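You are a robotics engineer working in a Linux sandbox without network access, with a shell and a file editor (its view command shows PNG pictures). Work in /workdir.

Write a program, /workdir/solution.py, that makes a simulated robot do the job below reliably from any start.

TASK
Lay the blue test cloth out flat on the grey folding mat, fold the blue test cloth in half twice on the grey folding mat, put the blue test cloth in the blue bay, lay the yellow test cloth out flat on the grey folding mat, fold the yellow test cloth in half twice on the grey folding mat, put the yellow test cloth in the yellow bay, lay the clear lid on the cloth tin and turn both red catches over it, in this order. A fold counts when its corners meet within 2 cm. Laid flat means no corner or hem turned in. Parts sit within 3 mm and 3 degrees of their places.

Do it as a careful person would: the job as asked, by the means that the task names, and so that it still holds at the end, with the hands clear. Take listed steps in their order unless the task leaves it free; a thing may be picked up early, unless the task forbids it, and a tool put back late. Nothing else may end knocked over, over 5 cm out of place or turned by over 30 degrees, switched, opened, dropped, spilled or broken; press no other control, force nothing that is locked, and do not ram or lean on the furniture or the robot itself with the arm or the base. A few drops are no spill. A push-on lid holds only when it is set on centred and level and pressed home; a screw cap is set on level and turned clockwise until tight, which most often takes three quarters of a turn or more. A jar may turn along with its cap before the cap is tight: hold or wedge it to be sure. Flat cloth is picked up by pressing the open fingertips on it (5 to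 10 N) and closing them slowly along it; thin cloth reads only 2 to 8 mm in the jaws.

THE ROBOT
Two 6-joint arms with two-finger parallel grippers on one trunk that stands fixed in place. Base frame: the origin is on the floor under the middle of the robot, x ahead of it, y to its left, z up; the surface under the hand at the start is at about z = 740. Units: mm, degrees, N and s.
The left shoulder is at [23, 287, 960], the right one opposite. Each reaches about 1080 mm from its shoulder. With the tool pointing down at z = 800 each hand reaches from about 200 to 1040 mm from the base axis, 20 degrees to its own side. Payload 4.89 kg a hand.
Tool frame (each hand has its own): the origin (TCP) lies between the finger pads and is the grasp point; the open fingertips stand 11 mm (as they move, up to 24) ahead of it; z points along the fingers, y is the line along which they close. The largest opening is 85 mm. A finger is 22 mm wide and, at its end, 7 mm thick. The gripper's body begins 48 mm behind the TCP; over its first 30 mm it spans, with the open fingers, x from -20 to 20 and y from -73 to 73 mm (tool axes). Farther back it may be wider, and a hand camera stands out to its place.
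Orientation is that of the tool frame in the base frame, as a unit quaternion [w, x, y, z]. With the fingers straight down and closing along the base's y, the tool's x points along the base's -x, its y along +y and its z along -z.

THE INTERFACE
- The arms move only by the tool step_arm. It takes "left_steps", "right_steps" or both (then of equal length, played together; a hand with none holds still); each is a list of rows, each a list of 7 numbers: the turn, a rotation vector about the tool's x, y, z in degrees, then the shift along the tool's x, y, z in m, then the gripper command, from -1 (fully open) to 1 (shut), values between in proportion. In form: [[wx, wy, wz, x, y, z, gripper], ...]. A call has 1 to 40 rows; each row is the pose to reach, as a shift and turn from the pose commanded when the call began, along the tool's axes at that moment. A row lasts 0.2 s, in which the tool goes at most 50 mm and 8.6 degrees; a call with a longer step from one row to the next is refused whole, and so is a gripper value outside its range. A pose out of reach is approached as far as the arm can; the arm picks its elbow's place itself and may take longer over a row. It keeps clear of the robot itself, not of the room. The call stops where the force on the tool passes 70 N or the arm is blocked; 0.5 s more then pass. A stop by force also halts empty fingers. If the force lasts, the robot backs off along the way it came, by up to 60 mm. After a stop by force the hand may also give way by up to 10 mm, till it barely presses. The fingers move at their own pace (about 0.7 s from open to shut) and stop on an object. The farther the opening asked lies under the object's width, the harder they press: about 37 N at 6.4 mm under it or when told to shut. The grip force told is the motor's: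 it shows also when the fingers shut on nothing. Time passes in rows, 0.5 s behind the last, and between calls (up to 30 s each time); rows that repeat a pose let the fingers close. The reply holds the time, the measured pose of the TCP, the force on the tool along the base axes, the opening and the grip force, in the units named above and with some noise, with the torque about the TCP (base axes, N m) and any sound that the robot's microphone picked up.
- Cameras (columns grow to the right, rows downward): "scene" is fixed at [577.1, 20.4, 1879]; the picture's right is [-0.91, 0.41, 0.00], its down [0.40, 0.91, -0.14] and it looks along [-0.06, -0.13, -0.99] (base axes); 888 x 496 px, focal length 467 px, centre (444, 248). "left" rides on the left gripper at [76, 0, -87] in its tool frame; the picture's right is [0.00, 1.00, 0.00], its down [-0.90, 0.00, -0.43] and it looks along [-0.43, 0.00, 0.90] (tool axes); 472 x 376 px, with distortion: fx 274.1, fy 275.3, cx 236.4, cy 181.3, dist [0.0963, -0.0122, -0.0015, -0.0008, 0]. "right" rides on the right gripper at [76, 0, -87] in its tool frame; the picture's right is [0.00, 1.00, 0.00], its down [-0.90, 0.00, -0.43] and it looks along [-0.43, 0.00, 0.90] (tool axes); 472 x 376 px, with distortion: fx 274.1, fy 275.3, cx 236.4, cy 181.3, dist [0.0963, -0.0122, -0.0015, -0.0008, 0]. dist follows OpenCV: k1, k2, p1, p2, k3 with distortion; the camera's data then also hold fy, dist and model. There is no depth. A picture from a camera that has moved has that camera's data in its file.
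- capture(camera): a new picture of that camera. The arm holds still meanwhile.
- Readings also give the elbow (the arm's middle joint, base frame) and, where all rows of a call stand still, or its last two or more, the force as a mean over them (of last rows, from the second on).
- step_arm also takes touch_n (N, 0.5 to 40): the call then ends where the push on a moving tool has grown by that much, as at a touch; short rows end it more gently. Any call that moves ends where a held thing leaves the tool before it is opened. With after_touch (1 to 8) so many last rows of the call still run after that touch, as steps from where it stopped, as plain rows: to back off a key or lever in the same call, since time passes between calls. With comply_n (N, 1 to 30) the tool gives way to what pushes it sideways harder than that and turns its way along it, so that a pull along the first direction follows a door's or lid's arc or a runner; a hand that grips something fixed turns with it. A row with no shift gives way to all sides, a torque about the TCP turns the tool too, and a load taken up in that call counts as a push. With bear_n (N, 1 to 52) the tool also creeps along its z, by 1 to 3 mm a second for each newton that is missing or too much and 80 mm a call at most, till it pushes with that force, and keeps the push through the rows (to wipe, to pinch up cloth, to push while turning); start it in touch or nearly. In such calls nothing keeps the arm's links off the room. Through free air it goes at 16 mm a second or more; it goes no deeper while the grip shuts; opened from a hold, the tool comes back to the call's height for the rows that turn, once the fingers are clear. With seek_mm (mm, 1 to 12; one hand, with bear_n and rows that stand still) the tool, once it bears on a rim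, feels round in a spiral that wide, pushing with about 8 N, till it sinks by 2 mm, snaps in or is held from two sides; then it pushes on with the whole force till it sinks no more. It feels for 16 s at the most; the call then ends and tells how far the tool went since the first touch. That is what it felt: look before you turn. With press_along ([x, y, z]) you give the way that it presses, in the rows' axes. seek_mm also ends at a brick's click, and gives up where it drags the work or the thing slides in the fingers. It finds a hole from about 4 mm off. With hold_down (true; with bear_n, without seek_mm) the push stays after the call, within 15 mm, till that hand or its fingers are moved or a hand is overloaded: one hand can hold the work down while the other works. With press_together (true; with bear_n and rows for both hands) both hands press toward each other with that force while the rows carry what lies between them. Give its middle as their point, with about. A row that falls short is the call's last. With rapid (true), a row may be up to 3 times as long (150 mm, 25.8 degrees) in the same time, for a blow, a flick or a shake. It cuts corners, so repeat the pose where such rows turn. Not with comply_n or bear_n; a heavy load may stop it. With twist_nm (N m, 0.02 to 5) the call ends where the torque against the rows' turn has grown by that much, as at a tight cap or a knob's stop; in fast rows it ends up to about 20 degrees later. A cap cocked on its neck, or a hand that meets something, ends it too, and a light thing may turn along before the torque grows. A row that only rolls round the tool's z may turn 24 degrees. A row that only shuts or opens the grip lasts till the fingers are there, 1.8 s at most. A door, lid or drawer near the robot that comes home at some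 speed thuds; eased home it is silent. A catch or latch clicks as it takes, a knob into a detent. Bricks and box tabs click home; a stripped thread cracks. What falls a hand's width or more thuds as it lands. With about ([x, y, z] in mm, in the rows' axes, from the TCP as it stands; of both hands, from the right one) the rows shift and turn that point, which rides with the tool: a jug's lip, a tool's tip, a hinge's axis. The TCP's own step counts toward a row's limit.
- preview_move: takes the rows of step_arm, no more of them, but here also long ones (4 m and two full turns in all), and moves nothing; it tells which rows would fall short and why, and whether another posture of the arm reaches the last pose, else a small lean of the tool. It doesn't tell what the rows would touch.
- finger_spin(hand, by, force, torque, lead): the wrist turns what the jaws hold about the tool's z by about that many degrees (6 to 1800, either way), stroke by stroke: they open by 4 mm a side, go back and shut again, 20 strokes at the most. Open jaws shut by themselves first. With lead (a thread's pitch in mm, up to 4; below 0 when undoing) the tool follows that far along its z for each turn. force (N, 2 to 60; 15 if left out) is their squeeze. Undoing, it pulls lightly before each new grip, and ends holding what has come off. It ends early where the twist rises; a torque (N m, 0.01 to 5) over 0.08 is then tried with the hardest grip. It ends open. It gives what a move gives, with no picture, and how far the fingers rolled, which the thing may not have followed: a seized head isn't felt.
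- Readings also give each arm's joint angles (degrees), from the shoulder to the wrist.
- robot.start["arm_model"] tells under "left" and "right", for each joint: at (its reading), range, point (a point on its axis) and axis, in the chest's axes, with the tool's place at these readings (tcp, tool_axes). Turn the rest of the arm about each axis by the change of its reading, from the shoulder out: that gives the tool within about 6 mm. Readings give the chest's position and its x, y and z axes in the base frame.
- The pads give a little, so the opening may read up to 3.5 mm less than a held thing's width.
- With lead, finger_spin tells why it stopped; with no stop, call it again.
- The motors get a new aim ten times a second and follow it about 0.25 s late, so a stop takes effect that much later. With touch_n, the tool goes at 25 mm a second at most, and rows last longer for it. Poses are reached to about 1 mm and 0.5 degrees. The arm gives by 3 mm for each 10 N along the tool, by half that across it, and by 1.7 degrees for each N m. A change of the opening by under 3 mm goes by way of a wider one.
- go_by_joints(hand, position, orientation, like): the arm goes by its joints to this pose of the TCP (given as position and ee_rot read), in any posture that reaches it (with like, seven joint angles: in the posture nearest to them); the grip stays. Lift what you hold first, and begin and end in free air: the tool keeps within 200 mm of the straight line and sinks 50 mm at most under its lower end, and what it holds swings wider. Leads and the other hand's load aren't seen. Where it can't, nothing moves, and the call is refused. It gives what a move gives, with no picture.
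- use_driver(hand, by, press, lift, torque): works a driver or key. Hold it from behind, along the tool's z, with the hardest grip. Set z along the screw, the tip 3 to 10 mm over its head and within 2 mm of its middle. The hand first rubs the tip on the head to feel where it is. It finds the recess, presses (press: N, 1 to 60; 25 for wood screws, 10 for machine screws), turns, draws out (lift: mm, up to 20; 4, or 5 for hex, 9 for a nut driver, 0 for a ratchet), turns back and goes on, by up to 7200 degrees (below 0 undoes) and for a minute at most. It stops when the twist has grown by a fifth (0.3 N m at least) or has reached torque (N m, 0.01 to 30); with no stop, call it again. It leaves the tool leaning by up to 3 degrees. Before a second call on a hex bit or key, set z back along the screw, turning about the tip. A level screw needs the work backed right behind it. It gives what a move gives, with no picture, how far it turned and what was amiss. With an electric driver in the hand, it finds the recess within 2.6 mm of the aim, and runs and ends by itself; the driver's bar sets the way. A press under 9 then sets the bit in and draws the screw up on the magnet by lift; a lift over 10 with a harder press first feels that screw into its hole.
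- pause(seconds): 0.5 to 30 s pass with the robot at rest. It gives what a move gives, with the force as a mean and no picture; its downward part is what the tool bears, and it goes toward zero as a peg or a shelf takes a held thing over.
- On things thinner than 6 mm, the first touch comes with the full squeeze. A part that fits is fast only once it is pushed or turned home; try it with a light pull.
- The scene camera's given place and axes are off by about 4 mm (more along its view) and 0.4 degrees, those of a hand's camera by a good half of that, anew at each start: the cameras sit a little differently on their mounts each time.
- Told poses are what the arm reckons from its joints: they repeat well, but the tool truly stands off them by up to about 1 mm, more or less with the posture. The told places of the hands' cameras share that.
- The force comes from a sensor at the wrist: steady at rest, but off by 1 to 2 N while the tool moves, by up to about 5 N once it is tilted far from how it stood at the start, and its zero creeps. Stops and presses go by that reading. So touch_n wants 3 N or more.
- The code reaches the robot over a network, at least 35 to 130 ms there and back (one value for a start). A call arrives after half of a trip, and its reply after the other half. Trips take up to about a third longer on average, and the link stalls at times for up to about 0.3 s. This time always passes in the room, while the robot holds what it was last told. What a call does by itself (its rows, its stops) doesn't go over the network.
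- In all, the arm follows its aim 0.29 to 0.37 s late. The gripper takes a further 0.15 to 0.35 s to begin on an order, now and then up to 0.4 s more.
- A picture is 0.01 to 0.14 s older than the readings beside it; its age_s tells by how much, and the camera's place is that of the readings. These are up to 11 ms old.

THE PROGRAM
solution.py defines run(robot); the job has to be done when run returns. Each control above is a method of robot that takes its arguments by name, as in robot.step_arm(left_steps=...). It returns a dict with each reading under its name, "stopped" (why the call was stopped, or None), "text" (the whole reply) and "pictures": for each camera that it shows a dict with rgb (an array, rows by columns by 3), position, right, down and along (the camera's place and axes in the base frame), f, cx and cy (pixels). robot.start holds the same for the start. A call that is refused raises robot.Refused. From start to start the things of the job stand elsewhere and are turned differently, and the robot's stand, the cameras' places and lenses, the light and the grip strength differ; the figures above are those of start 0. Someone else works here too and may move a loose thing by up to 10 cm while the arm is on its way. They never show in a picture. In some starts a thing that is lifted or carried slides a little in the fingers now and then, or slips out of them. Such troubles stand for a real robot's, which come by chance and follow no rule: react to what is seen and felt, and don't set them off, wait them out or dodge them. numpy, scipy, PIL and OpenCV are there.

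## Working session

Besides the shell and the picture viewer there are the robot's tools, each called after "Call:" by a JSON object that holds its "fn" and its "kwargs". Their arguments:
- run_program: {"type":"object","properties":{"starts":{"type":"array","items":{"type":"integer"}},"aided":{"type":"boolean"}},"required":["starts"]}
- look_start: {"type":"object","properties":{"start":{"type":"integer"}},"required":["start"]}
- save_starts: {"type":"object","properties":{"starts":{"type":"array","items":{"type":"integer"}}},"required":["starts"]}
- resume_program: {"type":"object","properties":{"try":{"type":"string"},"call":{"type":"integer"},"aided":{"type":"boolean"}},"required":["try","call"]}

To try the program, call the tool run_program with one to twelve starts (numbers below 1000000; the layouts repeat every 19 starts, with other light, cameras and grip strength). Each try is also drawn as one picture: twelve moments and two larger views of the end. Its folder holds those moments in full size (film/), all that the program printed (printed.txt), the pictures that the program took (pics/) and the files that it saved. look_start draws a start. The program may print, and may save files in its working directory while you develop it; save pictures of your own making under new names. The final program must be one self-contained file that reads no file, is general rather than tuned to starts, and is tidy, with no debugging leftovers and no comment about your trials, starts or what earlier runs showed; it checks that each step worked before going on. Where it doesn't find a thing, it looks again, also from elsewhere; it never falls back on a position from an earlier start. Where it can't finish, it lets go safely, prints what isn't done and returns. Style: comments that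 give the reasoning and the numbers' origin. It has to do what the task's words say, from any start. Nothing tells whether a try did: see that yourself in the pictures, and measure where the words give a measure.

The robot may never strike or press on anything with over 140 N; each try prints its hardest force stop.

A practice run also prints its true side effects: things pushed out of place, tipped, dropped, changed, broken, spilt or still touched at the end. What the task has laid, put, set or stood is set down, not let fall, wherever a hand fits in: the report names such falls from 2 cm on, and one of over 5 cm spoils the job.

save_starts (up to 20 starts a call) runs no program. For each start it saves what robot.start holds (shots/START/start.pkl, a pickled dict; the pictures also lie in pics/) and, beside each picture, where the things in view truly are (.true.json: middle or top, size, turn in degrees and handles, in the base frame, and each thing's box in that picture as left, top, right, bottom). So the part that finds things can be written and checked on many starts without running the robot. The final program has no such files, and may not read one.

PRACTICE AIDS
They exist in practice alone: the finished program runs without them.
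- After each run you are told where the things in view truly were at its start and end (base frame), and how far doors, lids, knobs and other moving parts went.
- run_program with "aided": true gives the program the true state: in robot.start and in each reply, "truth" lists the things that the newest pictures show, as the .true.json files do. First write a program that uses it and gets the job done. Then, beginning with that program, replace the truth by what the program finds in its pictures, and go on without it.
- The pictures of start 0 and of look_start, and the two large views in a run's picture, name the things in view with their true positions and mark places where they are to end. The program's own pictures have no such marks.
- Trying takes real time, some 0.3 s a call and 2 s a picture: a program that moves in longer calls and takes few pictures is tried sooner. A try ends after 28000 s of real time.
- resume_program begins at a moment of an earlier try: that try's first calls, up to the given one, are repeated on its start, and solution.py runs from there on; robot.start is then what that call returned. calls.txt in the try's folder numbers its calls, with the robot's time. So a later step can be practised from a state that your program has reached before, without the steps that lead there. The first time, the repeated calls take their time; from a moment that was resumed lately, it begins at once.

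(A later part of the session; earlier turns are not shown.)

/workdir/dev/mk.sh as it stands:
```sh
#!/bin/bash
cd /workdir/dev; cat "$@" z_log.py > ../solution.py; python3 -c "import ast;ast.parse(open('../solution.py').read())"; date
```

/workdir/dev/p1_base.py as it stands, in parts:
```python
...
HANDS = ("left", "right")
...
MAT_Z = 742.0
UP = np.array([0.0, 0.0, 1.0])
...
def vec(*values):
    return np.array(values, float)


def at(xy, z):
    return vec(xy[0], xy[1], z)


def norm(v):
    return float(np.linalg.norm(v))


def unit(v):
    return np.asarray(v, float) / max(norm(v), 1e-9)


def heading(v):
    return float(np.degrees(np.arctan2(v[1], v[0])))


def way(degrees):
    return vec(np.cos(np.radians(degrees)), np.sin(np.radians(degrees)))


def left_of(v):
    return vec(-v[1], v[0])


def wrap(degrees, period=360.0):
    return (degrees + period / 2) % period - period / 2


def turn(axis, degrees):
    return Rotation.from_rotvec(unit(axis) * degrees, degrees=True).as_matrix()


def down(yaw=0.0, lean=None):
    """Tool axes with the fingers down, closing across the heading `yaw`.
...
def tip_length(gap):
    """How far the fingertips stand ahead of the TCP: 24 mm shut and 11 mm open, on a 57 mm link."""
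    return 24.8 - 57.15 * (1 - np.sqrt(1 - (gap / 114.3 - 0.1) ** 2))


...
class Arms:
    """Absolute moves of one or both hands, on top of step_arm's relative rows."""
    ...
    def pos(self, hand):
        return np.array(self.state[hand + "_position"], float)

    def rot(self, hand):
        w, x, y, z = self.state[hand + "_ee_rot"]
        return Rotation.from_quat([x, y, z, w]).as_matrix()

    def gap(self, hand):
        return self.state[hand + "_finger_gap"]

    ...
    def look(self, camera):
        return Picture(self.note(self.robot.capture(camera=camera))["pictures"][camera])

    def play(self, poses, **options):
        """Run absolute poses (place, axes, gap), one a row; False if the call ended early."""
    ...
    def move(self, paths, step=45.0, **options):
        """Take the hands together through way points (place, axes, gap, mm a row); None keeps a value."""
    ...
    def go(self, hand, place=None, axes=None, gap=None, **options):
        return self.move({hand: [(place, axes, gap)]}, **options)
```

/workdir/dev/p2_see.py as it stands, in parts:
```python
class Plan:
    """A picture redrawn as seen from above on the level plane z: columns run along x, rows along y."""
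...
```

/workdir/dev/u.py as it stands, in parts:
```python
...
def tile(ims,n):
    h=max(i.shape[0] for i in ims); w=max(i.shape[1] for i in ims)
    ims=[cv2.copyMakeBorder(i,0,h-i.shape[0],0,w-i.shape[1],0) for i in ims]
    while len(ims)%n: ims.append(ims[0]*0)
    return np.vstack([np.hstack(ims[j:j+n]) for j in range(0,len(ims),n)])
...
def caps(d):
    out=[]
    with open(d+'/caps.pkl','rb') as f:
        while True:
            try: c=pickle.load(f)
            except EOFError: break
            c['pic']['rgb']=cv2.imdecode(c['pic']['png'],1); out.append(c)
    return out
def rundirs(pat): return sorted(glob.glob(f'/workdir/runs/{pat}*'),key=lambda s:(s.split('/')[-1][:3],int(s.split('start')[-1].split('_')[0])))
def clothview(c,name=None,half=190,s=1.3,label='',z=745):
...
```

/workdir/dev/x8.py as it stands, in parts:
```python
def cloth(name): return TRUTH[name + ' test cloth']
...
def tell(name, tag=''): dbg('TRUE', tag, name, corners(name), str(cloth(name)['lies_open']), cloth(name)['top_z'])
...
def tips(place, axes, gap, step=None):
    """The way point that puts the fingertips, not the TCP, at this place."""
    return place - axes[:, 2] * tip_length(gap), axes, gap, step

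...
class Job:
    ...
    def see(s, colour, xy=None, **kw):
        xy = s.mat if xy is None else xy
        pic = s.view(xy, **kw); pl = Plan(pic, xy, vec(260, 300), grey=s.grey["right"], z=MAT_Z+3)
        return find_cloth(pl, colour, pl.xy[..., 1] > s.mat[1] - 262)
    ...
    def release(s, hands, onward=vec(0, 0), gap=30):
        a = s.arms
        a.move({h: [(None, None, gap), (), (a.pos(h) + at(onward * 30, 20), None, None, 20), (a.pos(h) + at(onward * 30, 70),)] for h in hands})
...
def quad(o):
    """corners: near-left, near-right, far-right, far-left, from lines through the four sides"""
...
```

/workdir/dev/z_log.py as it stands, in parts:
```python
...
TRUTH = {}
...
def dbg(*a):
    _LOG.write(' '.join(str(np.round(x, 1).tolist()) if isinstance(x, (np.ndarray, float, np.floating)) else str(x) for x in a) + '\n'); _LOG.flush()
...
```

View /workdir/dev/v/s.jpg

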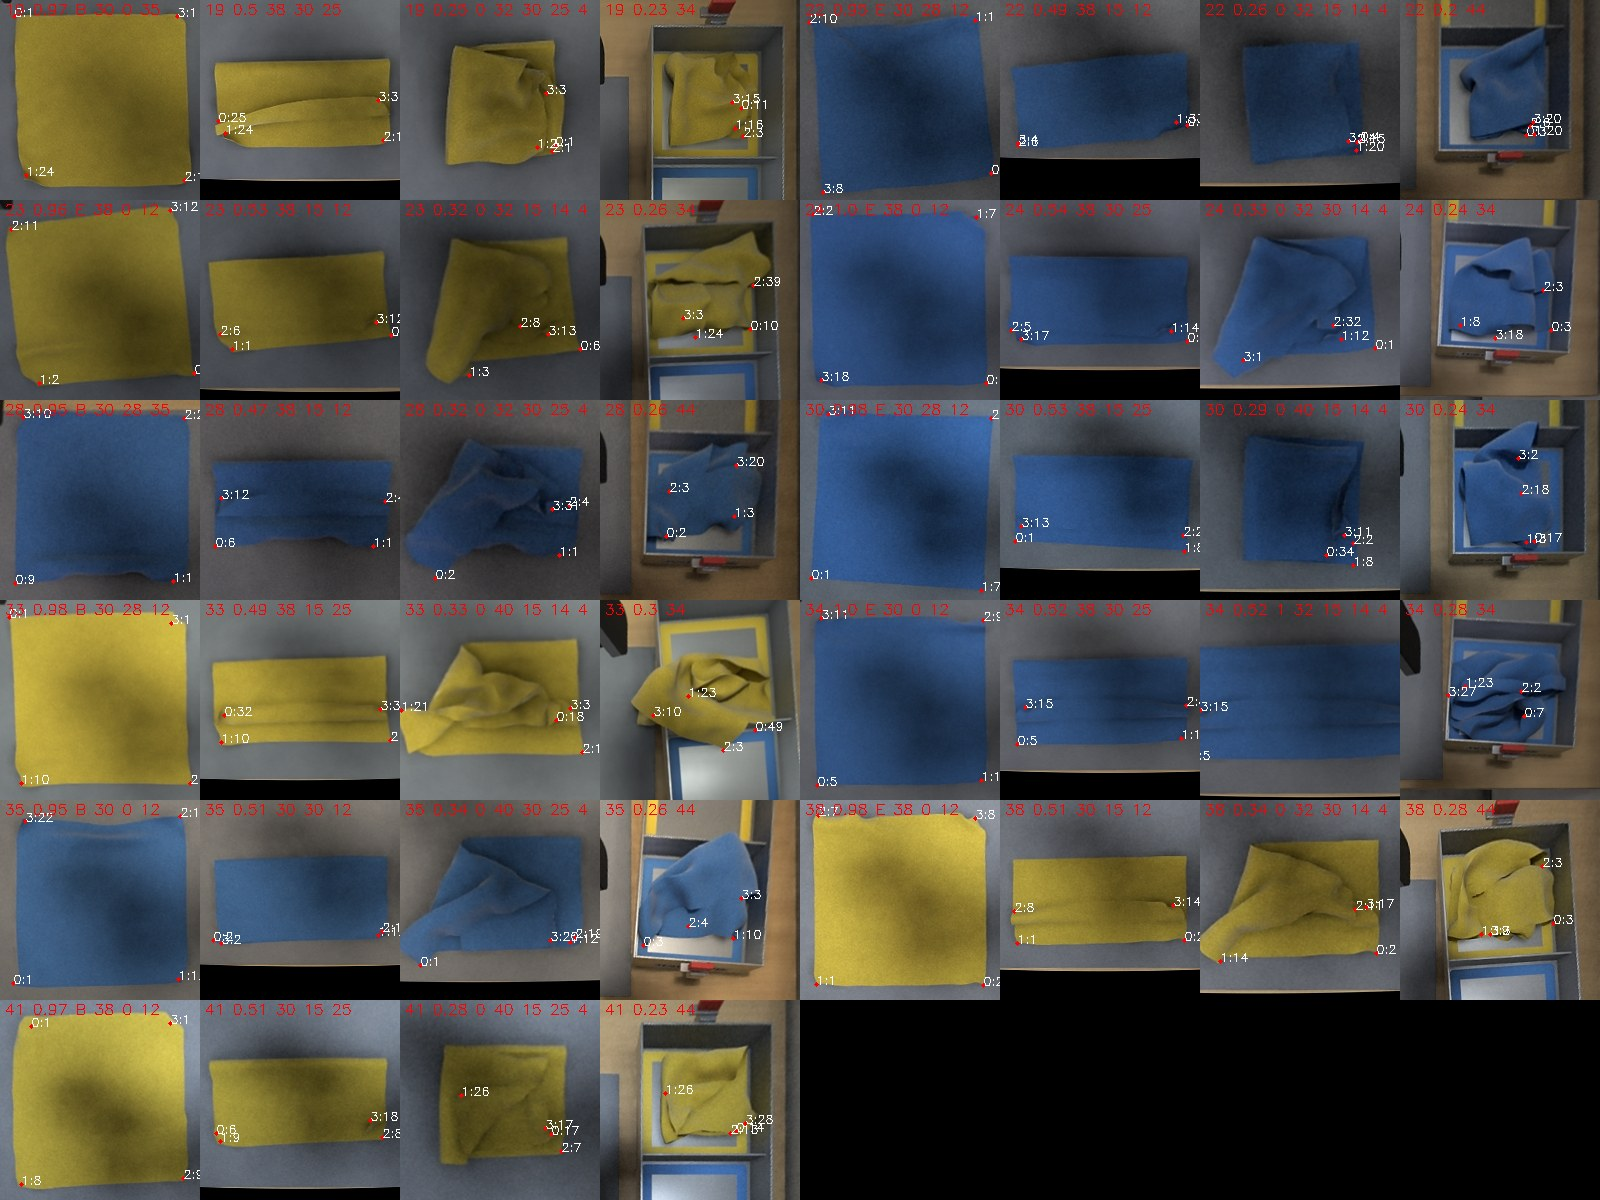

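```bash
cd /workdir/dev; cat e2.py e3.py x_common.py | cut -c1-220; grep -n "def pinch" -A22 x6.py | cut -c1-220; sed -n 1,200p ../runs/009_start24/calls.txt | sed -n 44,50p | cut -c1-200
```

```text
def run(robot):
    b = Bot(robot)
    T = b.truth
    m = np.array(T['grey folding mat']['top'])
    name='blue test cloth'
    c = T[name]; oc = np.array(c['own_corners']); hc = np.array(c['corners'])
    sc = [np.linalg.norm(hc - o, axis=1).min() + (o[2]-741) + 0.02*o[0] for o in oc]
    o = oc[np.argmin(sc)]; d = unit((np.array(c['centre']) - o)[:2]); print('corner',np.argmin(sc))
    p = o[:2] + 16 * d
    pinch(b, 'left', p, wrap(ang(d), 180))
    print(b.last['text'])
    b.path({'left': [(V(*p, 1000),), (V(m[0]+150, m[1]+50, 1180), down(0))]})
    b.go('right', V(m[0]-40, m[1]-130, 1080), rz(45) @ ry(-50) @ DOWN)
    for yaw in (0, 60, 120):
        if yaw: b.go('left', None, down(yaw))
        b.cap('right'); b.cap('left'); print(b.truth[name])
    b.go('right', V(m[0]-40, m[1]-300, 1080), down(0))
    b.path({'left': [(V(m[0], m[1]-180, 1130), down(0)), (V(m[0], m[1]-170, 1080),),(V(m[0], m[1]-40, 880),None,None,30), (V(m[0], m[1]+150, 775),None,None,30), (None,None,G(40)),(None,None,G(40)),(None,None,G(40)),(V(m[
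    b.cap('left'); print(b.truth[name])
def run(robot):
    a = Arms(robot)
    m = np.array(TRUTH['grey folding mat']['top'][:2])
    k = int(robot.start['pictures']['scene']['f'] * 10)
    name = 'blue' if k % 2 else 'yellow'
    variant = (k // 2) % 2
    dbg('VARIANT', name, variant)
    h = 'left' if name == 'blue' else 'right'; o = OTHER[h]; s = SIDE[h]
    c = np.array(cloth(name)['centre'][:2])
    base = vec(60, 420 * s)
    p = c + unit(base - c) * max(30, norm(c - base) - 890)
    a.move({o: [park(m, o)], h: [(at(p - vec(100,0), 900),)]})
    pinch(a, {h: (p, down(0))}, gap=50, clear=45, stepg=10)
    a.move({h: [(at(p - vec(20,0), 860),), (at(m + vec(80, 0), 1050),), (at(m + vec(0, -s * 80), 1020),), (at(m + vec(0, -s * 60), 980),), (at(m + vec(0, s * 170), 775),None,None,35)]})
    a.move({h: [(None, None, 45), (), (at(m + vec(0, s * 170), 860),)]})
    view(a, h, m); tell(name, 'lay1')
    oc = corners(name)[:, :2]; c = np.array(cloth(name)['centre'][:2])
    i = np.argmax(np.linalg.norm(oc - (m + vec(0, s * 170)), axis=1))
    d = unit(c - oc[i])
    h, o = o, h; s = -s
    yaw = wrap(heading(d), 180)
    a.move({o: [park(m, o)]})
    p = oc[i] + 20 * d
    pinch(a, {h: (p, down(yaw))})
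    a.look(h)
    # d is the way the ridge runs in the hand
    flip = wrap(heading(d) - yaw)
    want = (-s * 90 if variant else s * 90) - flip     # variant 1: ridge trails (ridge up)
    want = wrap(want)
    dbg('yaw', yaw, want)
    a.move({h: [(at(p, 860),), (at(m + vec(0, -s * 100), 1130),), (None, down((yaw + want) / 2)), (None, down(want)), (), (), (at(m + vec(0, -s * 100), 1090),)]})
    a.look(h); tell(name, 'hang')
    a.move({h: [(at(m + vec(0, s * 170), 775),None,None,35)]})
    a.move({h: [(None, None, 45), (), (at(m + vec(0, s * 170), 860),), (None, down(want / 2))]})
    view(a, h, m); tell(name, 'lay2')

def cloth(name): return TRUTH[name + ' test cloth']
def corners(name): return np.array(cloth(name)['own_corners'])
def tell(name, tag=''): dbg('TRUE', tag, name, corners(name), cloth(name)['lies_open'], cloth(name)['top_z'])
def pinch(a, spots, gap=36, force=8, z=MAT_Z, clear=14, stepg=6):
    """spots: hand -> (xy, axes)"""
    a.move({h: [(at(p, 830), r, gap), (at(p, z + tip_length(gap) + clear),)] for h, (p, r) in spots.items()})
    for h, (p, r) in spots.items():
        a.go(h, at(p, TABLE_Z + tip_length(gap) - 5), touch_n=3.5, step=5)
    gaps = list(np.arange(gap, 3, -stepg)) + [0, 0]
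    a.play({h: [(a.pos(h), a.rot(h), g) for g in gaps] for h in spots}, bear_n=force)
def park(m, h): return (vec(m[0] - 120, m[1] + SIDE[h] * 300, 1020), down(0), 85)
def view(a, h, xy):
    a.move({h: [(at(xy - vec(95,0), 1080), down(0, vec(12, 0)), 85)]})
    return a.look(h)
def pinch(a, spots, gap=36, force=8, z=MAT_Z, clear=12, stepg=8, high=830):
    a.move({h: [(at(p, high), r, gap), (at(p, z + tip_length(gap) + clear),)] for h, (p, r) in spots.items()})
    for h, (p, r) in spots.items():
        a.go(h, at(p, TABLE_Z + tip_length(gap) - 5), touch_n=3.5, step=5)
    gaps = list(np.arange(gap, 3, -stepg)) + [0]
    a.play({h: [(a.pos(h), a.rot(h), g) for g in gaps] for h in spots}, bear_n=force)
    for i in range(2):
        a.play({h: [(a.pos(h), a.rot(h), 0)] * 2 for h in spots})
44 107.1 s step_arm
45 110.6 s step_arm
46 113.1 s step_arm
47 116.3 s step_arm
48 116.5 s capture
49 120.6 s step_arm
50 122.3 s step_arm
```

```bash
cd /workdir/dev; cat > x9.py <<'EOF'

class Job9(Job):
    def __init__(s, robot):
        s.arms = Arms(robot); s.robot = robot; s.grey = {}
        if 'grey folding mat' not in TRUTH: s.arms.look('scene')
        s.mat = np.array(TRUTH['grey folding mat']['top'][:2])
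        s.rng = np.random.default_rng(int(abs(s.arms.pos('right').sum() * 100) + 1000 * robot.start.get('pictures', {}).get('scene', {}).get('f', 0)))
    def gather(s, spots, wide=60, press=2.0, stride=6, lag=1.0, shift=None):
        """spots: hand -> (xy, axes): symmetric top pinch"""
        a = s.arms
        def pose(p, r, gap, lift, step=None):
            return tips(at(p, MAT_Z + lift + 11 * abs(r[2, 0])), r, gap, step)
        ok = a.move({h: [pose(p, r, wide, 70), pose(p, r, wide, 12), pose(p, r, wide, -press, 6), ()] for h, (p, r) in spots.items()})
        if not ok: dbg('short'); return False
        n = int(round(wide / stride)); gs = np.r_[np.linspace(wide, 0, n + 1), 0]
        late = np.interp(np.arange(len(gs)) - lag, np.arange(len(gs)), gs)
        a.play({h: [pose(p, r, l, -press + 0.7 * (1 - l / wide))[:2] + (g,) for g, l in zip(gs[1:], late[1:])] for h, (p, r) in spots.items()})
        if any(a.gap(h) > 8 for h in spots):
            a.play({h: [pose(p, r, 0, 0)[:3]] * 2 for h, (p, r) in spots.items()})
        a.move({h: [pose(p, r, 0, 20, 12)] for h, (p, r) in spots.items()})
        dbg('GRIP', *[a.gap(h) for h in spots])
        return all(a.gap(h) > 1.0 for h in spots)
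    def drape(s, spots, colour, spin, goal, d, hang=137, high=14, tilt=25, drag=30):
        """lift the held crease, turn it by spin, lay it with its middle at goal, moving along d"""
        a = s.arms
        P = {h: a.pos(h) + a.rot(h)[:, 2] * tip_length(0) for h in spots}; R = {h: r for h, (p, r) in spots.items()}
        mid = np.mean([p[:2] for p in P.values()], 0)
        def pose(h, c, z, t, k=0, step=None):
            T = turn(UP, spin * t)
            return tips(at(c, z) + T @ at(P[h][:2] - mid, 0), turn(at(left_of(d), 0), tilt * k) @ T @ R[h], 0, step)
        top = MAT_Z + hang + 25
        start = goal - d * (hang + drag)
        ok = a.move({h: [pose(h, mid, MAT_Z + hang * 0.7, 0, 0, 25), pose(h, mid, top, 0, 0, 25)] for h in spots})
        a.look('scene'); tell(colour, 'hang'); dbg('GAPS', *[a.gap(h) for h in spots])
        ok = a.move({h: [pose(h, start, top, 1, 0, 30), (), pose(h, goal - d * 50, MAT_Z + high + 18, 1, .8, 25), pose(h, goal, MAT_Z + high, 1, 1, 18)] for h in spots})
        if not ok: dbg('short drape')
        s.release(list(spots), d, 24)
    def fold1(s, o, colour, spin=45, inset=14, wide=60, press=2.0, stride=6, **kw):
        q = quad(o); L, R = (q[0] + q[3]) / 2, (q[1] + q[2]) / 2; e = unit(L - R); yaw = heading(e)
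        spots = {'left': (L - inset * e, down(yaw - 180)), 'right': (R + inset * e, down(yaw))}
        dbg('FOLD1', q)
        if not s.gather(spots, wide, press, stride):
            s.release(HANDS); return False
        rho = spin - (yaw - 90)
        d = way(spin)
        s.drape(spots, colour, rho, s.mat + d * 65, d, **kw)
        return True
def oblong(o):
    (cx, cy), (w, h), ang = cv2.minAreaRect(o.points.astype(np.float32))
    u = way(ang if w > h else ang + 90); c = vec(cx, cy)
    if u[0] > 0: u = -u
    v = left_of(u); lines = []
    for n, t in ((-u, v), (-v, u), (u, v), (v, u)):
        d = (o.points - c) @ n; s_ = (o.points - c) @ t
        sel = (d > 0.7 * d.max()) & (np.abs(s_) < 0.8 * np.abs(s_).max())
        k = np.polyfit(s_[sel], d[sel], 1); lines.append((n - k[0] * t, k[1]))
    return np.array([c + np.linalg.solve([lines[i - 1][0], lines[i][0]], [lines[i - 1][1], lines[i][1]]) for i in range(4)])
EOF
cat > e9.py <<'EOF'
def run(robot):
    j = Job9(robot); a = j.arms
    a.look('right')
    colour = min(('blue', 'yellow'), key=lambda c: norm(np.array(cloth(c)['centre'][:2]) - j.mat) if c + ' test cloth' in TRUTH else 999)
    o = j.see(colour); tell(colour, 'it')
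    j.fold1(o, colour, spin=-45)
    o = j.see(colour); tell(colour, 'fold1')
    q = oblong(o); A, B = (q[0] + q[3]) / 2, (q[1] + q[2]) / 2
    if norm(q[0] - q[3]) < norm(q[0] - q[1]): A, B = (q[0] + q[1]) / 2, (q[3] + q[2]) / 2
    L, R = (A, B) if A[1] > B[1] else (B, A); e = unit(L - R); yaw = heading(e)
    dbg('FOLD2', q, L, R)
    spots = {'left': (L - 12 * e, down(yaw - 180, -e * 12)), 'right': (R + 12 * e, down(yaw, e * 12))}
    if j.gather(spots, 60, 1.0):
        j.drape(spots, colour, 90 - yaw, j.mat + vec(50, 0), vec(1, 0))
    else: j.release(HANDS)
    o = j.see(colour); tell(colour, 'fold2')
EOF
./mk.sh p1_base.py p2_see.py x8.py x9.py e9.py
```

```text
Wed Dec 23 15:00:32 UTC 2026
```

Call:
{"fn": "resume_program", "kwargs": {"try": "009_start24", "call": 47, "aided": true}}

```text
start 24: the program ran to its end; ended at 168 s after 18 calls; force stops 0; side effects: none; picture: runs/010_start24/film.png
truly, at the start (base frame, mm): blue test cloth middle [875.0, 34.0, 754.0], its own corners [[784.0, 32.0, 741.0], [775.0, -30.0, 741.0], [936.0, -93.0, 746.0], [994.0, 109.0, 748.0]], 40% lying open; grey folding mat top [545.0, -82.0, 742.0], turned -90.0 degrees; blue bay top [500.0, -442.0, 744.0], turned -90.0 degrees; yellow test cloth middle [836.0, -211.0, 755.0], its own corners [[810.0, -181.0, 741.0], [755.0, -236.0, 756.0], [874.0, -329.0, 741.0], [922.0, -182.0, 741.0]], 32% lying open; yellow bay top [680.0, -442.0, 744.0], turned -90.0 degrees; clear tin lid middle [616.0, 320.0, 757.0], turned -86.0 degrees; cloth tin middle [590.0, -442.0, 765.0], turned -90.0 degrees; front turn catch middle [398.0, -438.0, 800.0], turned to -0.0 degrees (shut 0.0, open 90.0); back turn catch middle [782.0, -438.0, 800.0], turned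 to 0.0 degrees (shut 0.0, open 90.0)
truly, at the end (base frame, mm): blue test cloth middle [554.0, -97.0, 747.0], its own corners [[434.0, -104.0, 743.0], [431.0, -154.0, 752.0], [615.0, 26.0, 743.0], [599.0, 6.0, 760.0]], 45% lying open; grey folding mat top [545.0, -82.0, 742.0], turned -90.0 degrees; blue bay top [500.0, -442.0, 744.0], turned -90.0 degrees; yellow test cloth middle [836.0, -211.0, 755.0], its own corners [[811.0, -181.0, 741.0], [755.0, -235.0, 755.0], [874.0, -329.0, 741.0], [922.0, -182.0, 741.0]], 32% lying open; yellow bay top [680.0, -442.0, 744.0], turned -90.0 degrees; clear tin lid middle [616.0, 320.0, 757.0], turned -86.0 degrees
truly, parts that move: front turn catch turns from 0 (shut) to 90 (open) degrees: -0 at the start, -0 to -0 on the way, -0 at the end; back turn catch turns from 0 (shut) to 90 (open) degrees: 0 at the start, 0 to 0 on the way, 0 at the end
```

Call:
{"fn": "resume_program", "kwargs": {"try": "009_start34", "call": 46, "aided": true}}

```text
start 34: the program ran to its end; ended at 115 s after 3 calls; force stops 0; side effects: none; picture: runs/011_start34/film.png
truly, at the start (base frame, mm): blue test cloth middle [859.0, 57.0, 754.0], its own corners [[763.0, 61.0, 741.0], [733.0, 14.0, 741.0], [908.0, -65.0, 764.0], [946.0, 132.0, 745.0]], 40% lying open; grey folding mat top [545.0, -82.0, 742.0], turned -90.0 degrees; blue bay top [500.0, -442.0, 744.0], turned -90.0 degrees; yellow test cloth middle [898.0, -245.0, 754.0], its own corners [[877.0, -188.0, 740.0], [816.0, -260.0, 754.0], [954.0, -347.0, 741.0], [977.0, -232.0, 741.0]], 28% lying open; yellow bay top [680.0, -442.0, 744.0], turned -90.0 degrees; clear tin lid middle [650.0, 274.0, 757.0], turned -84.0 degrees; front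 turn catch middle [398.0, -438.0, 800.0], turned to -0.0 degrees (shut 0.0, open 90.0); cloth tin middle [590.0, -442.0, 765.0], turned -90.0 degrees; back turn catch middle [782.0, -438.0, 800.0], turned to 0.0 degrees (shut 0.0, open 90.0)
truly, at the end (base frame, mm): blue test cloth middle [540.0, -65.0, 743.0], its own corners [[404.0, 67.0, 747.0], [412.0, -195.0, 752.0], [668.0, -198.0, 751.0], [670.0, 60.0, 753.0]], 100% lying open; grey folding mat top [545.0, -82.0, 742.0], turned -90.0 degrees; blue bay top [500.0, -442.0, 744.0], turned -90.0 degrees; yellow test cloth middle [898.0, -245.0, 754.0], its own corners [[877.0, -188.0, 740.0], [816.0, -260.0, 754.0], [954.0, -347.0, 741.0], [977.0, -232.0, 741.0]], 28% lying open; yellow bay top [680.0, -442.0, 744.0], turned -90.0 degrees; clear tin lid middle [650.0, 274.0, 757.0], turned -84.0 degrees
truly, parts that move: front turn catch turns from 0 (shut) to 90 (open) degrees: -0 at the start, -0 to -0 on the way, -0 at the end; back turn catch turns from 0 (shut) to 90 (open) degrees: 0 at the start, 0 to 0 on the way, 0 at the end
EXC  428, in quad
    (cx, cy), (w, h), ang = cv2.minAreaRect(o.points.astype(np.float32))
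                                            ^^^^^^^^
AttributeError: 'NoneType' object has no attribute 'points'
```

```bash
cd /workdir; ls runs | tail -3; for d in runs/01[01]*; do cut -c1-250 $d/log.txt; done
```

```text
009_start41
010_start24
011_start34
[1 1s t=None] capture  {'camera': 'right'}
[2 2s t=117.3] step_arm 1  l:[425.5, 258.6, 1020.4] F[-0.1, -0.4, 0.0] g30.0/0.1 r:[556.6, -82.0, 1103.1] F[0.0, 0.3, -0.4] g85.2/0.1
[3 3s t=None] capture  {'camera': 'right'}
TRUE it blue [[401.0, -211.0, 743.0], [666.0, -196.0, 749.0], [671.0, 66.0, 744.0], [405.0, 52.0, 760.0]] 1.0 760.0
FOLD1 [[402.7, 67.7], [402.8, -207.1], [669.3, -188.7], [647.6, 45.0]]
[4 8s t=121.8] step_arm 18  l:[527.1, 42.4, 762.1] F[-1.0, 1.3, 7.5] g60.0/1.7 r:[536.6, -184.0, 761.8] F[-0.2, 0.2, 7.6] g60.8/2.5
[5 35s t=129.8] step_arm 11  l:[526.5, 42.2, 767.4] F[1.1, 0.9, 10.0] g5.6/4.8 r:[534.8, -183.6, 767.3] F[-0.6, 0.4, 5.4] g2.0/41.1
[6 40s t=131.5] step_arm 2  l:[525.0, 43.1, 781.8] F[0.2, -0.1, -0.2] g2.0/43.7 r:[535.7, -184.2, 781.5] F[-0.5, 0.4, -0.5] g2.0/41.0
GRIP 2.0 2.0
[7 47s t=133.6] step_arm 7  l:[525.0, 42.7, 928.1] F[0.2, -0.2, -0.6] g2.0/44.1 r:[535.9, -184.6, 928.5] F[-0.1, 0.1, -0.8] g2.0/41.1
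[8 48s t=None] capture  {'camera': 'scene'}
TRUE hang blue [[538.0, -211.0, 792.0], [547.0, -203.0, 793.0], [541.0, 62.0, 786.0], [513.0, 54.0, 791.0]] 0.1 924.0
GAPS 2.0 2.0
[9 65s t=138.2] step_arm 19  l:[678.6, -55.6, 778.6] F[0.8, 0.2, 0.8] g2.0/43.9 r:[518.7, -215.4, 777.9] F[-0.3, 0.9, -0.6] g2.0/41.1
[10 74s t=140.8] step_arm 6  l:[697.9, -75.2, 831.7] F[0.9, -0.1, 0.7] g24.0/0.0 r:[539.7, -236.7, 848.4] F[0.2, 0.5, -0.8] g24.0/0.0 | left hand out of reach, approached as far as the arm can: row 6 (row 6: joint 3 at its end (1 is at the shoulder);
[11 78s t=145.1] step_arm 17  l:[425.7, 258.5, 1019.6] F[0.2, 0.0, -0.6] g24.0/0.0 r:[557.6, -82.6, 1103.0] F[0.2, 0.1, -0.6] g85.2/0.0
[12 79s t=None] capture  {'camera': 'right'}
TRUE fold1 blue [[416.0, -147.0, 748.0], [421.0, -143.0, 743.0], [609.0, 37.0, 743.0], [604.0, 28.0, 776.0]] 0.51 776.0
FOLD2 [[691.4, -40.5], [600.4, 41.9], [416.1, -140.2], [503.1, -228.7]] [508.3, -49.1] [597.3, -134.6]
[13 85s t=150.9] step_arm 24  l:[512.4, -54.5, 764.4] F[-1.2, 0.3, 5.8] g60.0/1.0 r:[592.6, -128.6, 763.6] F[-0.5, 0.6, 3.0] g60.4/1.0
[14 118s t=159.6] step_arm 11  l:[514.3, -55.1, 769.3] F[1.4, -2.9, 7.0] g6.8/5.7 r:[592.4, -129.3, 769.6] F[-0.6, 1.6, 5.9] g6.8/12.5
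[15 125s t=161.1] step_arm 2  l:[512.1, -52.9, 784.1] F[-0.4, -0.5, -0.5] g0.0/25.9 r:[591.4, -130.3, 785.3] F[-0.1, 0.1, -1.1] g2.0/43.7 STOP stopped in row 2 (left hand): the held thing left the tool; the comman
GRIP 0.0 2.0
[16 130s t=163.4] step_arm 5  l:[512.3, -52.9, 854.0] F[-0.8, 0.0, -0.4] g30.0/0.1 r:[591.5, -130.5, 855.0] F[0.0, 0.0, -1.1] g30.0/0.1
[17 133s t=167.7] step_arm 18  l:[424.2, 257.7, 1019.7] F[-0.1, 0.2, -0.1] g30.0/0.0 r:[555.3, -81.6, 1102.8] F[0.1, 0.3, -0.7] g85.2/0.0
[18 134s t=None] capture  {'camera': 'right'}
TRUE fold2 blue [[434.0, -104.0, 743.0], [431.0, -154.0, 752.0], [615.0, 26.0, 743.0], [599.0, 6.0, 760.0]] 0.45 777.0
[1 1s t=None] capture  {'camera': 'right'}
[2 2s t=115.3] step_arm 1  l:[425.9, 258.4, 1019.8] F[0.2, 0.4, 0.2] g29.9/0.1 r:[556.7, -81.8, 1102.5] F[0.1, -0.4, -0.2] g85.1/0.1
[3 3s t=None] capture  {'camera': 'right'}
TRUE it blue [[404.0, 67.0, 747.0], [412.0, -195.0, 752.0], [668.0, -198.0, 751.0], [670.0, 60.0, 753.0]] 1.0 758.0
Traceback (most recent call last):
  File "solution.py", line 552, in run
    _run(_Spy(robot))
    ~~~~^^^^^^^^^^^^^
  File "solution.py", line 498, in run
    j.fold1(o, colour, spin=-45)
    ~~~~~~~^^^^^^^^^^^^^^^^^^^^^
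  File "solution.py", line 474, in fold1
    q = quad(o); L, R = (q[0] + q[3]) / 2, (q[1] + q[2]) / 2; e = unit(L - R); yaw = heading(e)
  File "solution.py", line 428, in quad
    (cx, cy), (w, h), ang = cv2.minAreaRect(o.points.astype(np.float32))
                                            ^^^^^^^^
AttributeError: 'NoneType' object has no attribute 'points'
```

```bash
cd /workdir/dev; cat > allv.py <<'EOF'
import sys
from u import *
ims=[]
for d in rundirs(sys.argv[1]):
    for c in caps(d):
        if c['camera']=='scene' or (len(sys.argv)>2 and c['n']<int(sys.argv[2])): continue
        ims.append(clothview(c,None,half=180,s=.9,label=d.split('/')[-1]+' '+str(c['n'])))
cv2.imwrite('v/s.jpg',tile(ims,4),[1,88])
EOF
rm -f v/s.jpg; python3 allv.py 010 3
```

```text
(no output)
```

View /workdir/dev/v/s.jpg

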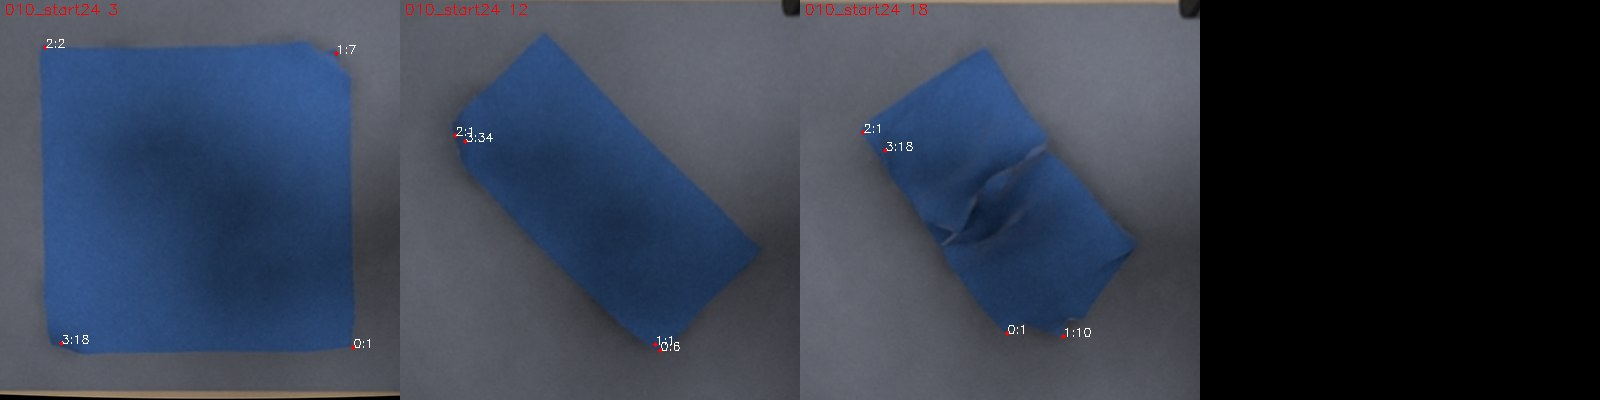

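```bash
cd /workdir/dev; cat > x9.py <<'EOF'

class Grip:
    """Fingers start `wide` apart round `start` and meet at `end`."""
    def __init__(s, start, end, wide, axes, press):
        s.start, s.end, s.wide, s.axes, s.press = start, end, wide, axes, press
    def pose(s, gap, lift, step=None):
        z = MAT_Z + lift + 11 * abs(s.axes[2, 0]) + (gap / 2 + 3) * abs(s.axes[2, 1])
        return tips(at(s.end + (s.start - s.end) * gap / s.wide, z), s.axes, gap, step)
def top_pinch(spot, axes, wide=60, press=2.0): return Grip(spot, spot, wide, axes, press)
def plough(rim, inward, yaw, depth=34, margin=14, toe=2, press=1.3, pin=1.0):
    start = rim + inward * (depth - margin) / 2
    return Grip(start, start + pin * (rim + inward * depth - start), depth + margin, down(yaw + wrap(heading(inward) + 90 - yaw, 180), inward * toe), press)
def grey_of(pic, mat):
    pl = Plan(pic, mat, vec(175, 230), mm=4); ok = pl.seen & (np.hypot(pl.red, pl.blue) < 0.25)
    return np.median(pl.rgb[ok], 0)
class Job9(Job):
    def __init__(s, robot):
        s.arms = Arms(robot); s.robot = robot; s.grey = {}
        if 'grey folding mat' not in TRUTH: s.arms.look('scene')
        s.mat = np.array(TRUTH['grey folding mat']['top'][:2])
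        s.rng = np.random.default_rng(int(abs(s.arms.pos('right').sum() * 100) + 1000 * robot.start.get('pictures', {}).get('scene', {}).get('f', 0)))
    def view(s, *a, **kw):
        new = 'right' not in s.grey
        pic = Job.view(s, *a, **kw)
        if new: s.grey['right'] = grey_of(pic, s.mat)
        return pic
    def grip(s, grips, stride=10, shut=0):
        a = s.arms
        ok = a.move({h: [g.pose(g.wide, 70), g.pose(g.wide, 14), g.pose(g.wide, -g.press, 6), ()] for h, g in grips.items()})
        if not ok: dbg('short'); return False
        n = int(round(max(g.wide for g in grips.values()) / stride))
        shares = list(np.linspace(1, 0, n + 1)[1:]) + [0]
        a.play({h: [g.pose(g.wide * t, -g.press + 0.5 * (1 - t))[:3] for t in shares] for h, g in grips.items()})
        if any(a.gap(h) > 4 for h in grips):
            a.play({h: [g.pose(0, -g.press + 0.5)[:3]] * 2 for h, g in grips.items()})
        a.move({h: [g.pose(0, 20, 12)] for h, g in grips.items()})
        dbg('GRIP', *[a.gap(h) for h in grips])
        return all(a.gap(h) > 1.0 for h in grips)
    def drape(s, grips, colour, spin, goal, d, hang=120, high=14, tilt=25, drag=30, look=False, slack=0):
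        """lift the held crease, turn it by spin, lay it with its middle at goal, moving along d"""
        a = s.arms
        P = {h: g.end for h, g in grips.items()}; R = {h: g.axes for h, g in grips.items()}
        mid = np.mean([p[:2] for p in P.values()], 0)
        def pose(h, c, z, t, k=0, step=None):
            T = turn(UP, spin * t)
            return tips(at(c, z) + T @ at((P[h] - mid) - slack * unit(P[h] - mid), 0), turn(at(left_of(d), 0), tilt * k) @ T @ R[h], 0, step)
        top = MAT_Z + hang + 30
        start = goal - d * (hang + drag)
        ok = a.move({h: [pose(h, mid, MAT_Z + hang * 0.7, 0, 0, 25), pose(h, mid, top, 0, 0, 25)] for h in grips})
        for cam in (look or ['scene']): a.look(cam)
        tell(colour, 'hang'); dbg('GAPS', *[a.gap(h) for h in grips])
        ok = a.move({h: [pose(h, start, top, 1, 0, 30), (), pose(h, goal - d * 50, MAT_Z + high + 18, 1, .8, 25), pose(h, goal, MAT_Z + high, 1, 1, 18)] for h in grips})
        if not ok: dbg('short drape')
        s.release(list(grips), d, 24)
    def fold1(s, o, colour, spin=45, inset=14, wide=60, press=2.0, stride=10, **kw):
        q = quad(o); L, R = (q[0] + q[3]) / 2, (q[1] + q[2]) / 2; e = unit(L - R); yaw = heading(e)
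        grips = {'left': top_pinch(L - inset * e, down(yaw - 180), wide, press), 'right': top_pinch(R + inset * e, down(yaw), wide, press)}
        dbg('FOLD1', q)
        if not s.grip(grips, stride):
            s.release(HANDS); return False
        d = -way(spin)
        s.drape(grips, colour, spin - (yaw - 90), s.mat + d * 55, d, **kw)
        return True
def oblong(o, u):
    """corners of the outline's four-sided fit: (-u,+v), (-u,-v), (u,-v), (u,+v)"""
    (cx, cy), (w, h), ang = cv2.minAreaRect(o.points.astype(np.float32))
    u = way(heading(u) + wrap(ang - heading(u), 90)); c = vec(cx, cy)
    v = left_of(u); lines = []
    for n, t in ((-u, v), (-v, u), (u, v), (v, u)):
        d = (o.points - c) @ n; s_ = (o.points - c) @ t
        sel = (d > 0.7 * d.max()) & (np.abs(s_) < 0.8 * np.abs(s_).max())
        k = np.polyfit(s_[sel], d[sel], 1); lines.append((n - k[0] * t, k[1]))
    return np.array([c + np.linalg.solve([lines[i - 1][0], lines[i][0]], [lines[i - 1][1], lines[i][1]]) for i in range(4)])
EOF
cat > e9.py <<'EOF'
def run(robot):
    j = Job9(robot); a = j.arms
    a.look('right')
    colour = min(('blue', 'yellow'), key=lambda c: norm(np.array(cloth(c)['centre'][:2]) - j.mat) if c + ' test cloth' in TRUTH else 999)
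    o = j.see(colour); tell(colour, 'it')
    j.fold1(o, colour, spin=45)
    o = j.see(colour); tell(colour, 'fold1')
    q = oblong(o, way(45)); R, L = (q[0] + q[1]) / 2, (q[3] + q[2]) / 2
    e = unit(L - R); yaw = heading(e)
    dbg('FOLD2', q, L, R)
    grips = {'left': plough(L, -e, -45, depth=40, toe=8), 'right': top_pinch(R + 12 * e, down(yaw, e * 18), 54, 1.0)}
    if j.grip(grips):
        j.drape(grips, colour, 90 - yaw, j.mat + vec(50, 0), vec(1, 0), look=HANDS)
    else: j.release(HANDS)
    o = j.see(colour); tell(colour, 'fold2')
    c = o.centre
    grips = {'right': top_pinch(c, down(90), 80, -1)}
    if j.grip(grips):
        a.go('right', a.pos('right') + UP * 100, step=20); a.look('right'); tell(colour, 'hang')
        a.go('right', a.pos('right') - UP * 110, step=20)
    j.release(['right'], gap=70)
    o = j.see(colour); tell(colour, 'carry')
EOF
./mk.sh p1_base.py p2_see.py x8.py x9.py e9.py
```

```text
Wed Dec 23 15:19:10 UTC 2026
```

Call:
{"fn": "resume_program", "kwargs": {"try": "009_start34", "call": 46, "aided": true}}

```text
start 34: the program ran to its end; ended at 183 s after 33 calls; force stops 0; side effects: none; picture: runs/012_start34/film.png
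truly, at the start (base frame, mm): blue test cloth middle [859.0, 57.0, 754.0], its own corners [[763.0, 61.0, 741.0], [733.0, 14.0, 741.0], [908.0, -65.0, 764.0], [946.0, 132.0, 745.0]], 40% lying open; grey folding mat top [545.0, -82.0, 742.0], turned -90.0 degrees; blue bay top [500.0, -442.0, 744.0], turned -90.0 degrees; yellow test cloth middle [898.0, -245.0, 754.0], its own corners [[877.0, -188.0, 740.0], [816.0, -260.0, 754.0], [954.0, -347.0, 741.0], [977.0, -232.0, 741.0]], 28% lying open; yellow bay top [680.0, -442.0, 744.0], turned -90.0 degrees; clear tin lid middle [650.0, 274.0, 757.0], turned -84.0 degrees; front turn catch middle [398.0, -438.0, 800.0], turned to -0.0 degrees (shut 0.0, open 90.0); cloth tin middle [590.0, -442.0, 765.0], turned -90.0 degrees; back turn catch middle [782.0, -438.0, 800.0], turned to 0.0 degrees (shut 0.0, open 90.0)
truly, at the end (base frame, mm): blue test cloth middle [555.0, -99.0, 760.0], its own corners [[468.0, -100.0, 752.0], [595.0, -111.0, 742.0], [495.0, -46.0, 743.0], [504.0, -54.0, 764.0]], 24% lying open; grey folding mat top [545.0, -82.0, 742.0], turned -90.0 degrees; blue bay top [500.0, -442.0, 744.0], turned -90.0 degrees; yellow test cloth middle [898.0, -245.0, 754.0], its own corners [[877.0, -188.0, 740.0], [816.0, -260.0, 754.0], [954.0, -347.0, 741.0], [977.0, -232.0, 741.0]], 28% lying open; yellow bay top [680.0, -442.0, 744.0], turned -90.0 degrees; clear tin lid middle [650.0, 274.0, 757.0], turned -84.0 degrees
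truly, parts that move: front turn catch turns from 0 (shut) to 90 (open) degrees: -0 at the start, -0 to -0 on the way, -0 at the end; back turn catch turns from 0 (shut) to 90 (open) degrees: 0 at the start, 0 to 0 on the way, 0 at the end
```

```bash
cd /workdir; for d in runs/012*; do cut -c1-250 $d/log.txt | tail -n +4; done; cd dev; rm -f v/s.jpg; python3 allv.py 012 3
```

```text
TRUE it blue [[404.0, 67.0, 747.0], [412.0, -195.0, 752.0], [668.0, -198.0, 751.0], [670.0, 60.0, 753.0]] 1.0 758.0
FOLD1 [[405.0, 69.7], [407.0, -203.4], [669.1, -199.5], [674.7, 73.2]]
[4 10s t=119.8] step_arm 18  l:[538.3, 57.2, 762.0] F[-1.1, 1.3, 10.8] g61.2/2.3 r:[538.4, -187.5, 762.1] F[-0.5, -1.2, 5.9] g60.5/0.3
[5 43s t=128.1] step_arm 7  l:[539.0, 56.4, 767.7] F[-4.2, -1.6, 14.8] g2.1/21.0 r:[537.5, -186.5, 767.4] F[-0.5, 1.7, 4.4] g2.8/3.9
[6 48s t=129.2] step_arm 2  l:[538.9, 58.2, 780.1] F[-0.4, -1.8, 0.3] g2.1/20.6 r:[538.7, -187.9, 782.2] F[-0.3, 1.9, -1.6] g2.8/2.9
GRIP 2.1 2.8
[7 54s t=131.1] step_arm 6  l:[540.8, 57.5, 916.9] F[-0.1, -0.1, 0.3] g2.1/20.8 r:[538.3, -187.2, 916.2] F[-0.2, 0.8, -0.4] g2.8/3.4
[8 56s t=None] capture  {'camera': 'scene'}
TRUE hang blue [[538.0, 67.0, 792.0], [538.0, -195.0, 794.0], [545.0, -208.0, 778.0], [574.0, 51.0, 761.0]] 0.13 910.0
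GAPS 2.1 2.8
[9 81s t=135.8] step_arm 19  l:[412.0, -42.5, 778.7] F[0.5, -1.0, 0.3] g2.1/20.8 r:[585.2, -215.6, 779.1] F[0.2, 1.7, 0.6] g2.8/4.0
[10 90s t=138.3] step_arm 6  l:[390.3, -63.3, 848.2] F[-0.6, -0.3, 0.0] g23.9/0.0 r:[564.2, -236.9, 848.3] F[0.7, 0.4, -0.8] g23.7/0.1
[11 96s t=142.7] step_arm 18  l:[424.4, 257.6, 1020.9] F[-0.3, 0.5, 0.5] g23.9/0.1 r:[556.4, -81.1, 1102.8] F[0.2, -0.7, -0.6] g85.1/0.1
[12 96s t=None] capture  {'camera': 'right'}
TRUE fold1 blue [[477.0, 39.0, 743.0], [651.0, -152.0, 742.0], [688.0, -142.0, 743.0], [515.0, 58.0, 752.0]] 0.55 759.0
FOLD2 [[397.7, -38.7], [594.8, -230.5], [692.7, -141.1], [511.7, 64.6]] [602.2, -38.3] [496.2, -134.6]
[13 104s t=146.6] step_arm 15  l:[593.7, -45.5, 766.9] F[-0.4, 1.0, 3.4] g54.1/0.1 r:[502.0, -130.4, 765.3] F[0.1, 0.4, 4.9] g54.5/0.6
[14 115s t=148.5] step_arm 6  l:[576.6, -61.8, 767.2] F[4.0, 4.5, 7.6] g5.5/2.6 r:[499.6, -131.7, 769.2] F[-0.4, 0.9, 7.6] g8.1/15.9
[15 121s t=149.7] step_arm 2  l:[575.4, -62.6, 767.4] F[4.9, 4.6, 9.3] g5.5/3.3 r:[498.6, -132.0, 769.2] F[1.3, 0.8, 2.4] g7.1/13.8
[16 129s t=151.4] step_arm 2  l:[573.3, -63.5, 782.3] F[-0.4, 0.6, 0.8] g2.1/21.0 r:[499.7, -131.0, 785.3] F[-0.4, -0.1, 0.1] g2.1/3.3
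GRIP 2.1 2.1
[17 141s t=153.3] step_arm 6  l:[575.1, -63.2, 916.4] F[-0.2, 0.5, 0.6] g2.1/20.7 r:[498.8, -131.5, 915.3] F[1.1, -0.1, -1.1] g2.1/2.7
[18 142s t=None] capture  {'camera': 'left'}
[19 144s t=None] capture  {'camera': 'right'}
TRUE hang blue [[484.0, -80.0, 743.0], [568.0, -138.0, 743.0], [619.0, -59.0, 814.0], [570.0, -13.0, 808.0]] 0.2 916.0
GAPS 2.1 2.1
[20 167s t=157.8] step_arm 18  l:[606.7, -33.3, 778.1] F[-0.6, 1.0, 0.8] g2.1/21.2 r:[604.2, -135.0, 777.4] F[-1.5, 0.5, 0.4] g2.1/2.9
[21 175s t=160.4] step_arm 6  l:[636.0, -33.6, 848.0] F[-0.1, 0.9, 0.7] g23.9/0.0 r:[634.7, -135.0, 846.5] F[-1.5, -0.1, 0.2] g23.9/0.0
[22 179s t=163.5] step_arm 12  l:[425.3, 258.1, 1020.1] F[-0.4, 0.5, 0.3] g23.9/0.0 r:[555.9, -82.6, 1104.2] F[-0.3, 0.2, -0.4] g85.1/0.1
[23 180s t=None] capture  {'camera': 'right'}
TRUE fold2 blue [[497.0, -106.0, 760.0], [535.0, -124.0, 743.0], [533.0, 14.0, 743.0], [482.0, -20.0, 751.0]] 0.33 790.0
[24 189s t=168.0] step_arm 18  r:[544.6, -89.0, 756.3] F[-0.4, -0.6, 2.1] g80.5/0.3
[25 205s t=171.5] step_arm 9  r:[544.7, -89.6, 768.5] F[-0.5, -0.7, 2.4] g12.0/20.3
[26 211s t=172.6] step_arm 2  r:[545.4, -89.8, 768.4] F[-2.4, -0.4, 2.8] g12.0/20.7
[27 218s t=173.7] step_arm 2  r:[545.5, -89.8, 785.0] F[0.0, -0.4, -0.6] g11.5/19.4
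GRIP 11.5
[28 230s t=175.4] step_arm 5  r:[545.8, -89.9, 885.6] F[-0.7, -0.6, -1.0] g10.8/18.7
[29 231s t=None] capture  {'camera': 'right'}
TRUE hang blue [[466.0, -99.0, 743.0], [561.0, -59.0, 753.0], [514.0, -12.0, 808.0], [502.0, -38.0, 824.0]] 0.2 895.0
[30 243s t=177.5] step_arm 6  r:[545.6, -89.8, 776.2] F[0.5, -0.5, 2.5] g11.3/18.1
[31 257s t=180.2] step_arm 5  r:[545.4, -90.1, 845.7] F[0.7, -0.4, -0.8] g70.4/0.1
[32 261s t=183.3] step_arm 12  l:[425.4, 257.8, 1020.4] F[-0.3, 0.9, 0.5] g23.9/0.0 r:[557.3, -81.5, 1102.4] F[-0.9, 0.0, -0.9] g85.1/0.1
[33 262s t=None] capture  {'camera': 'right'}
TRUE carry blue [[468.0, -100.0, 752.0], [595.0, -111.0, 742.0], [495.0, -46.0, 743.0], [504.0, -54.0, 764.0]] 0.24 800.0
```

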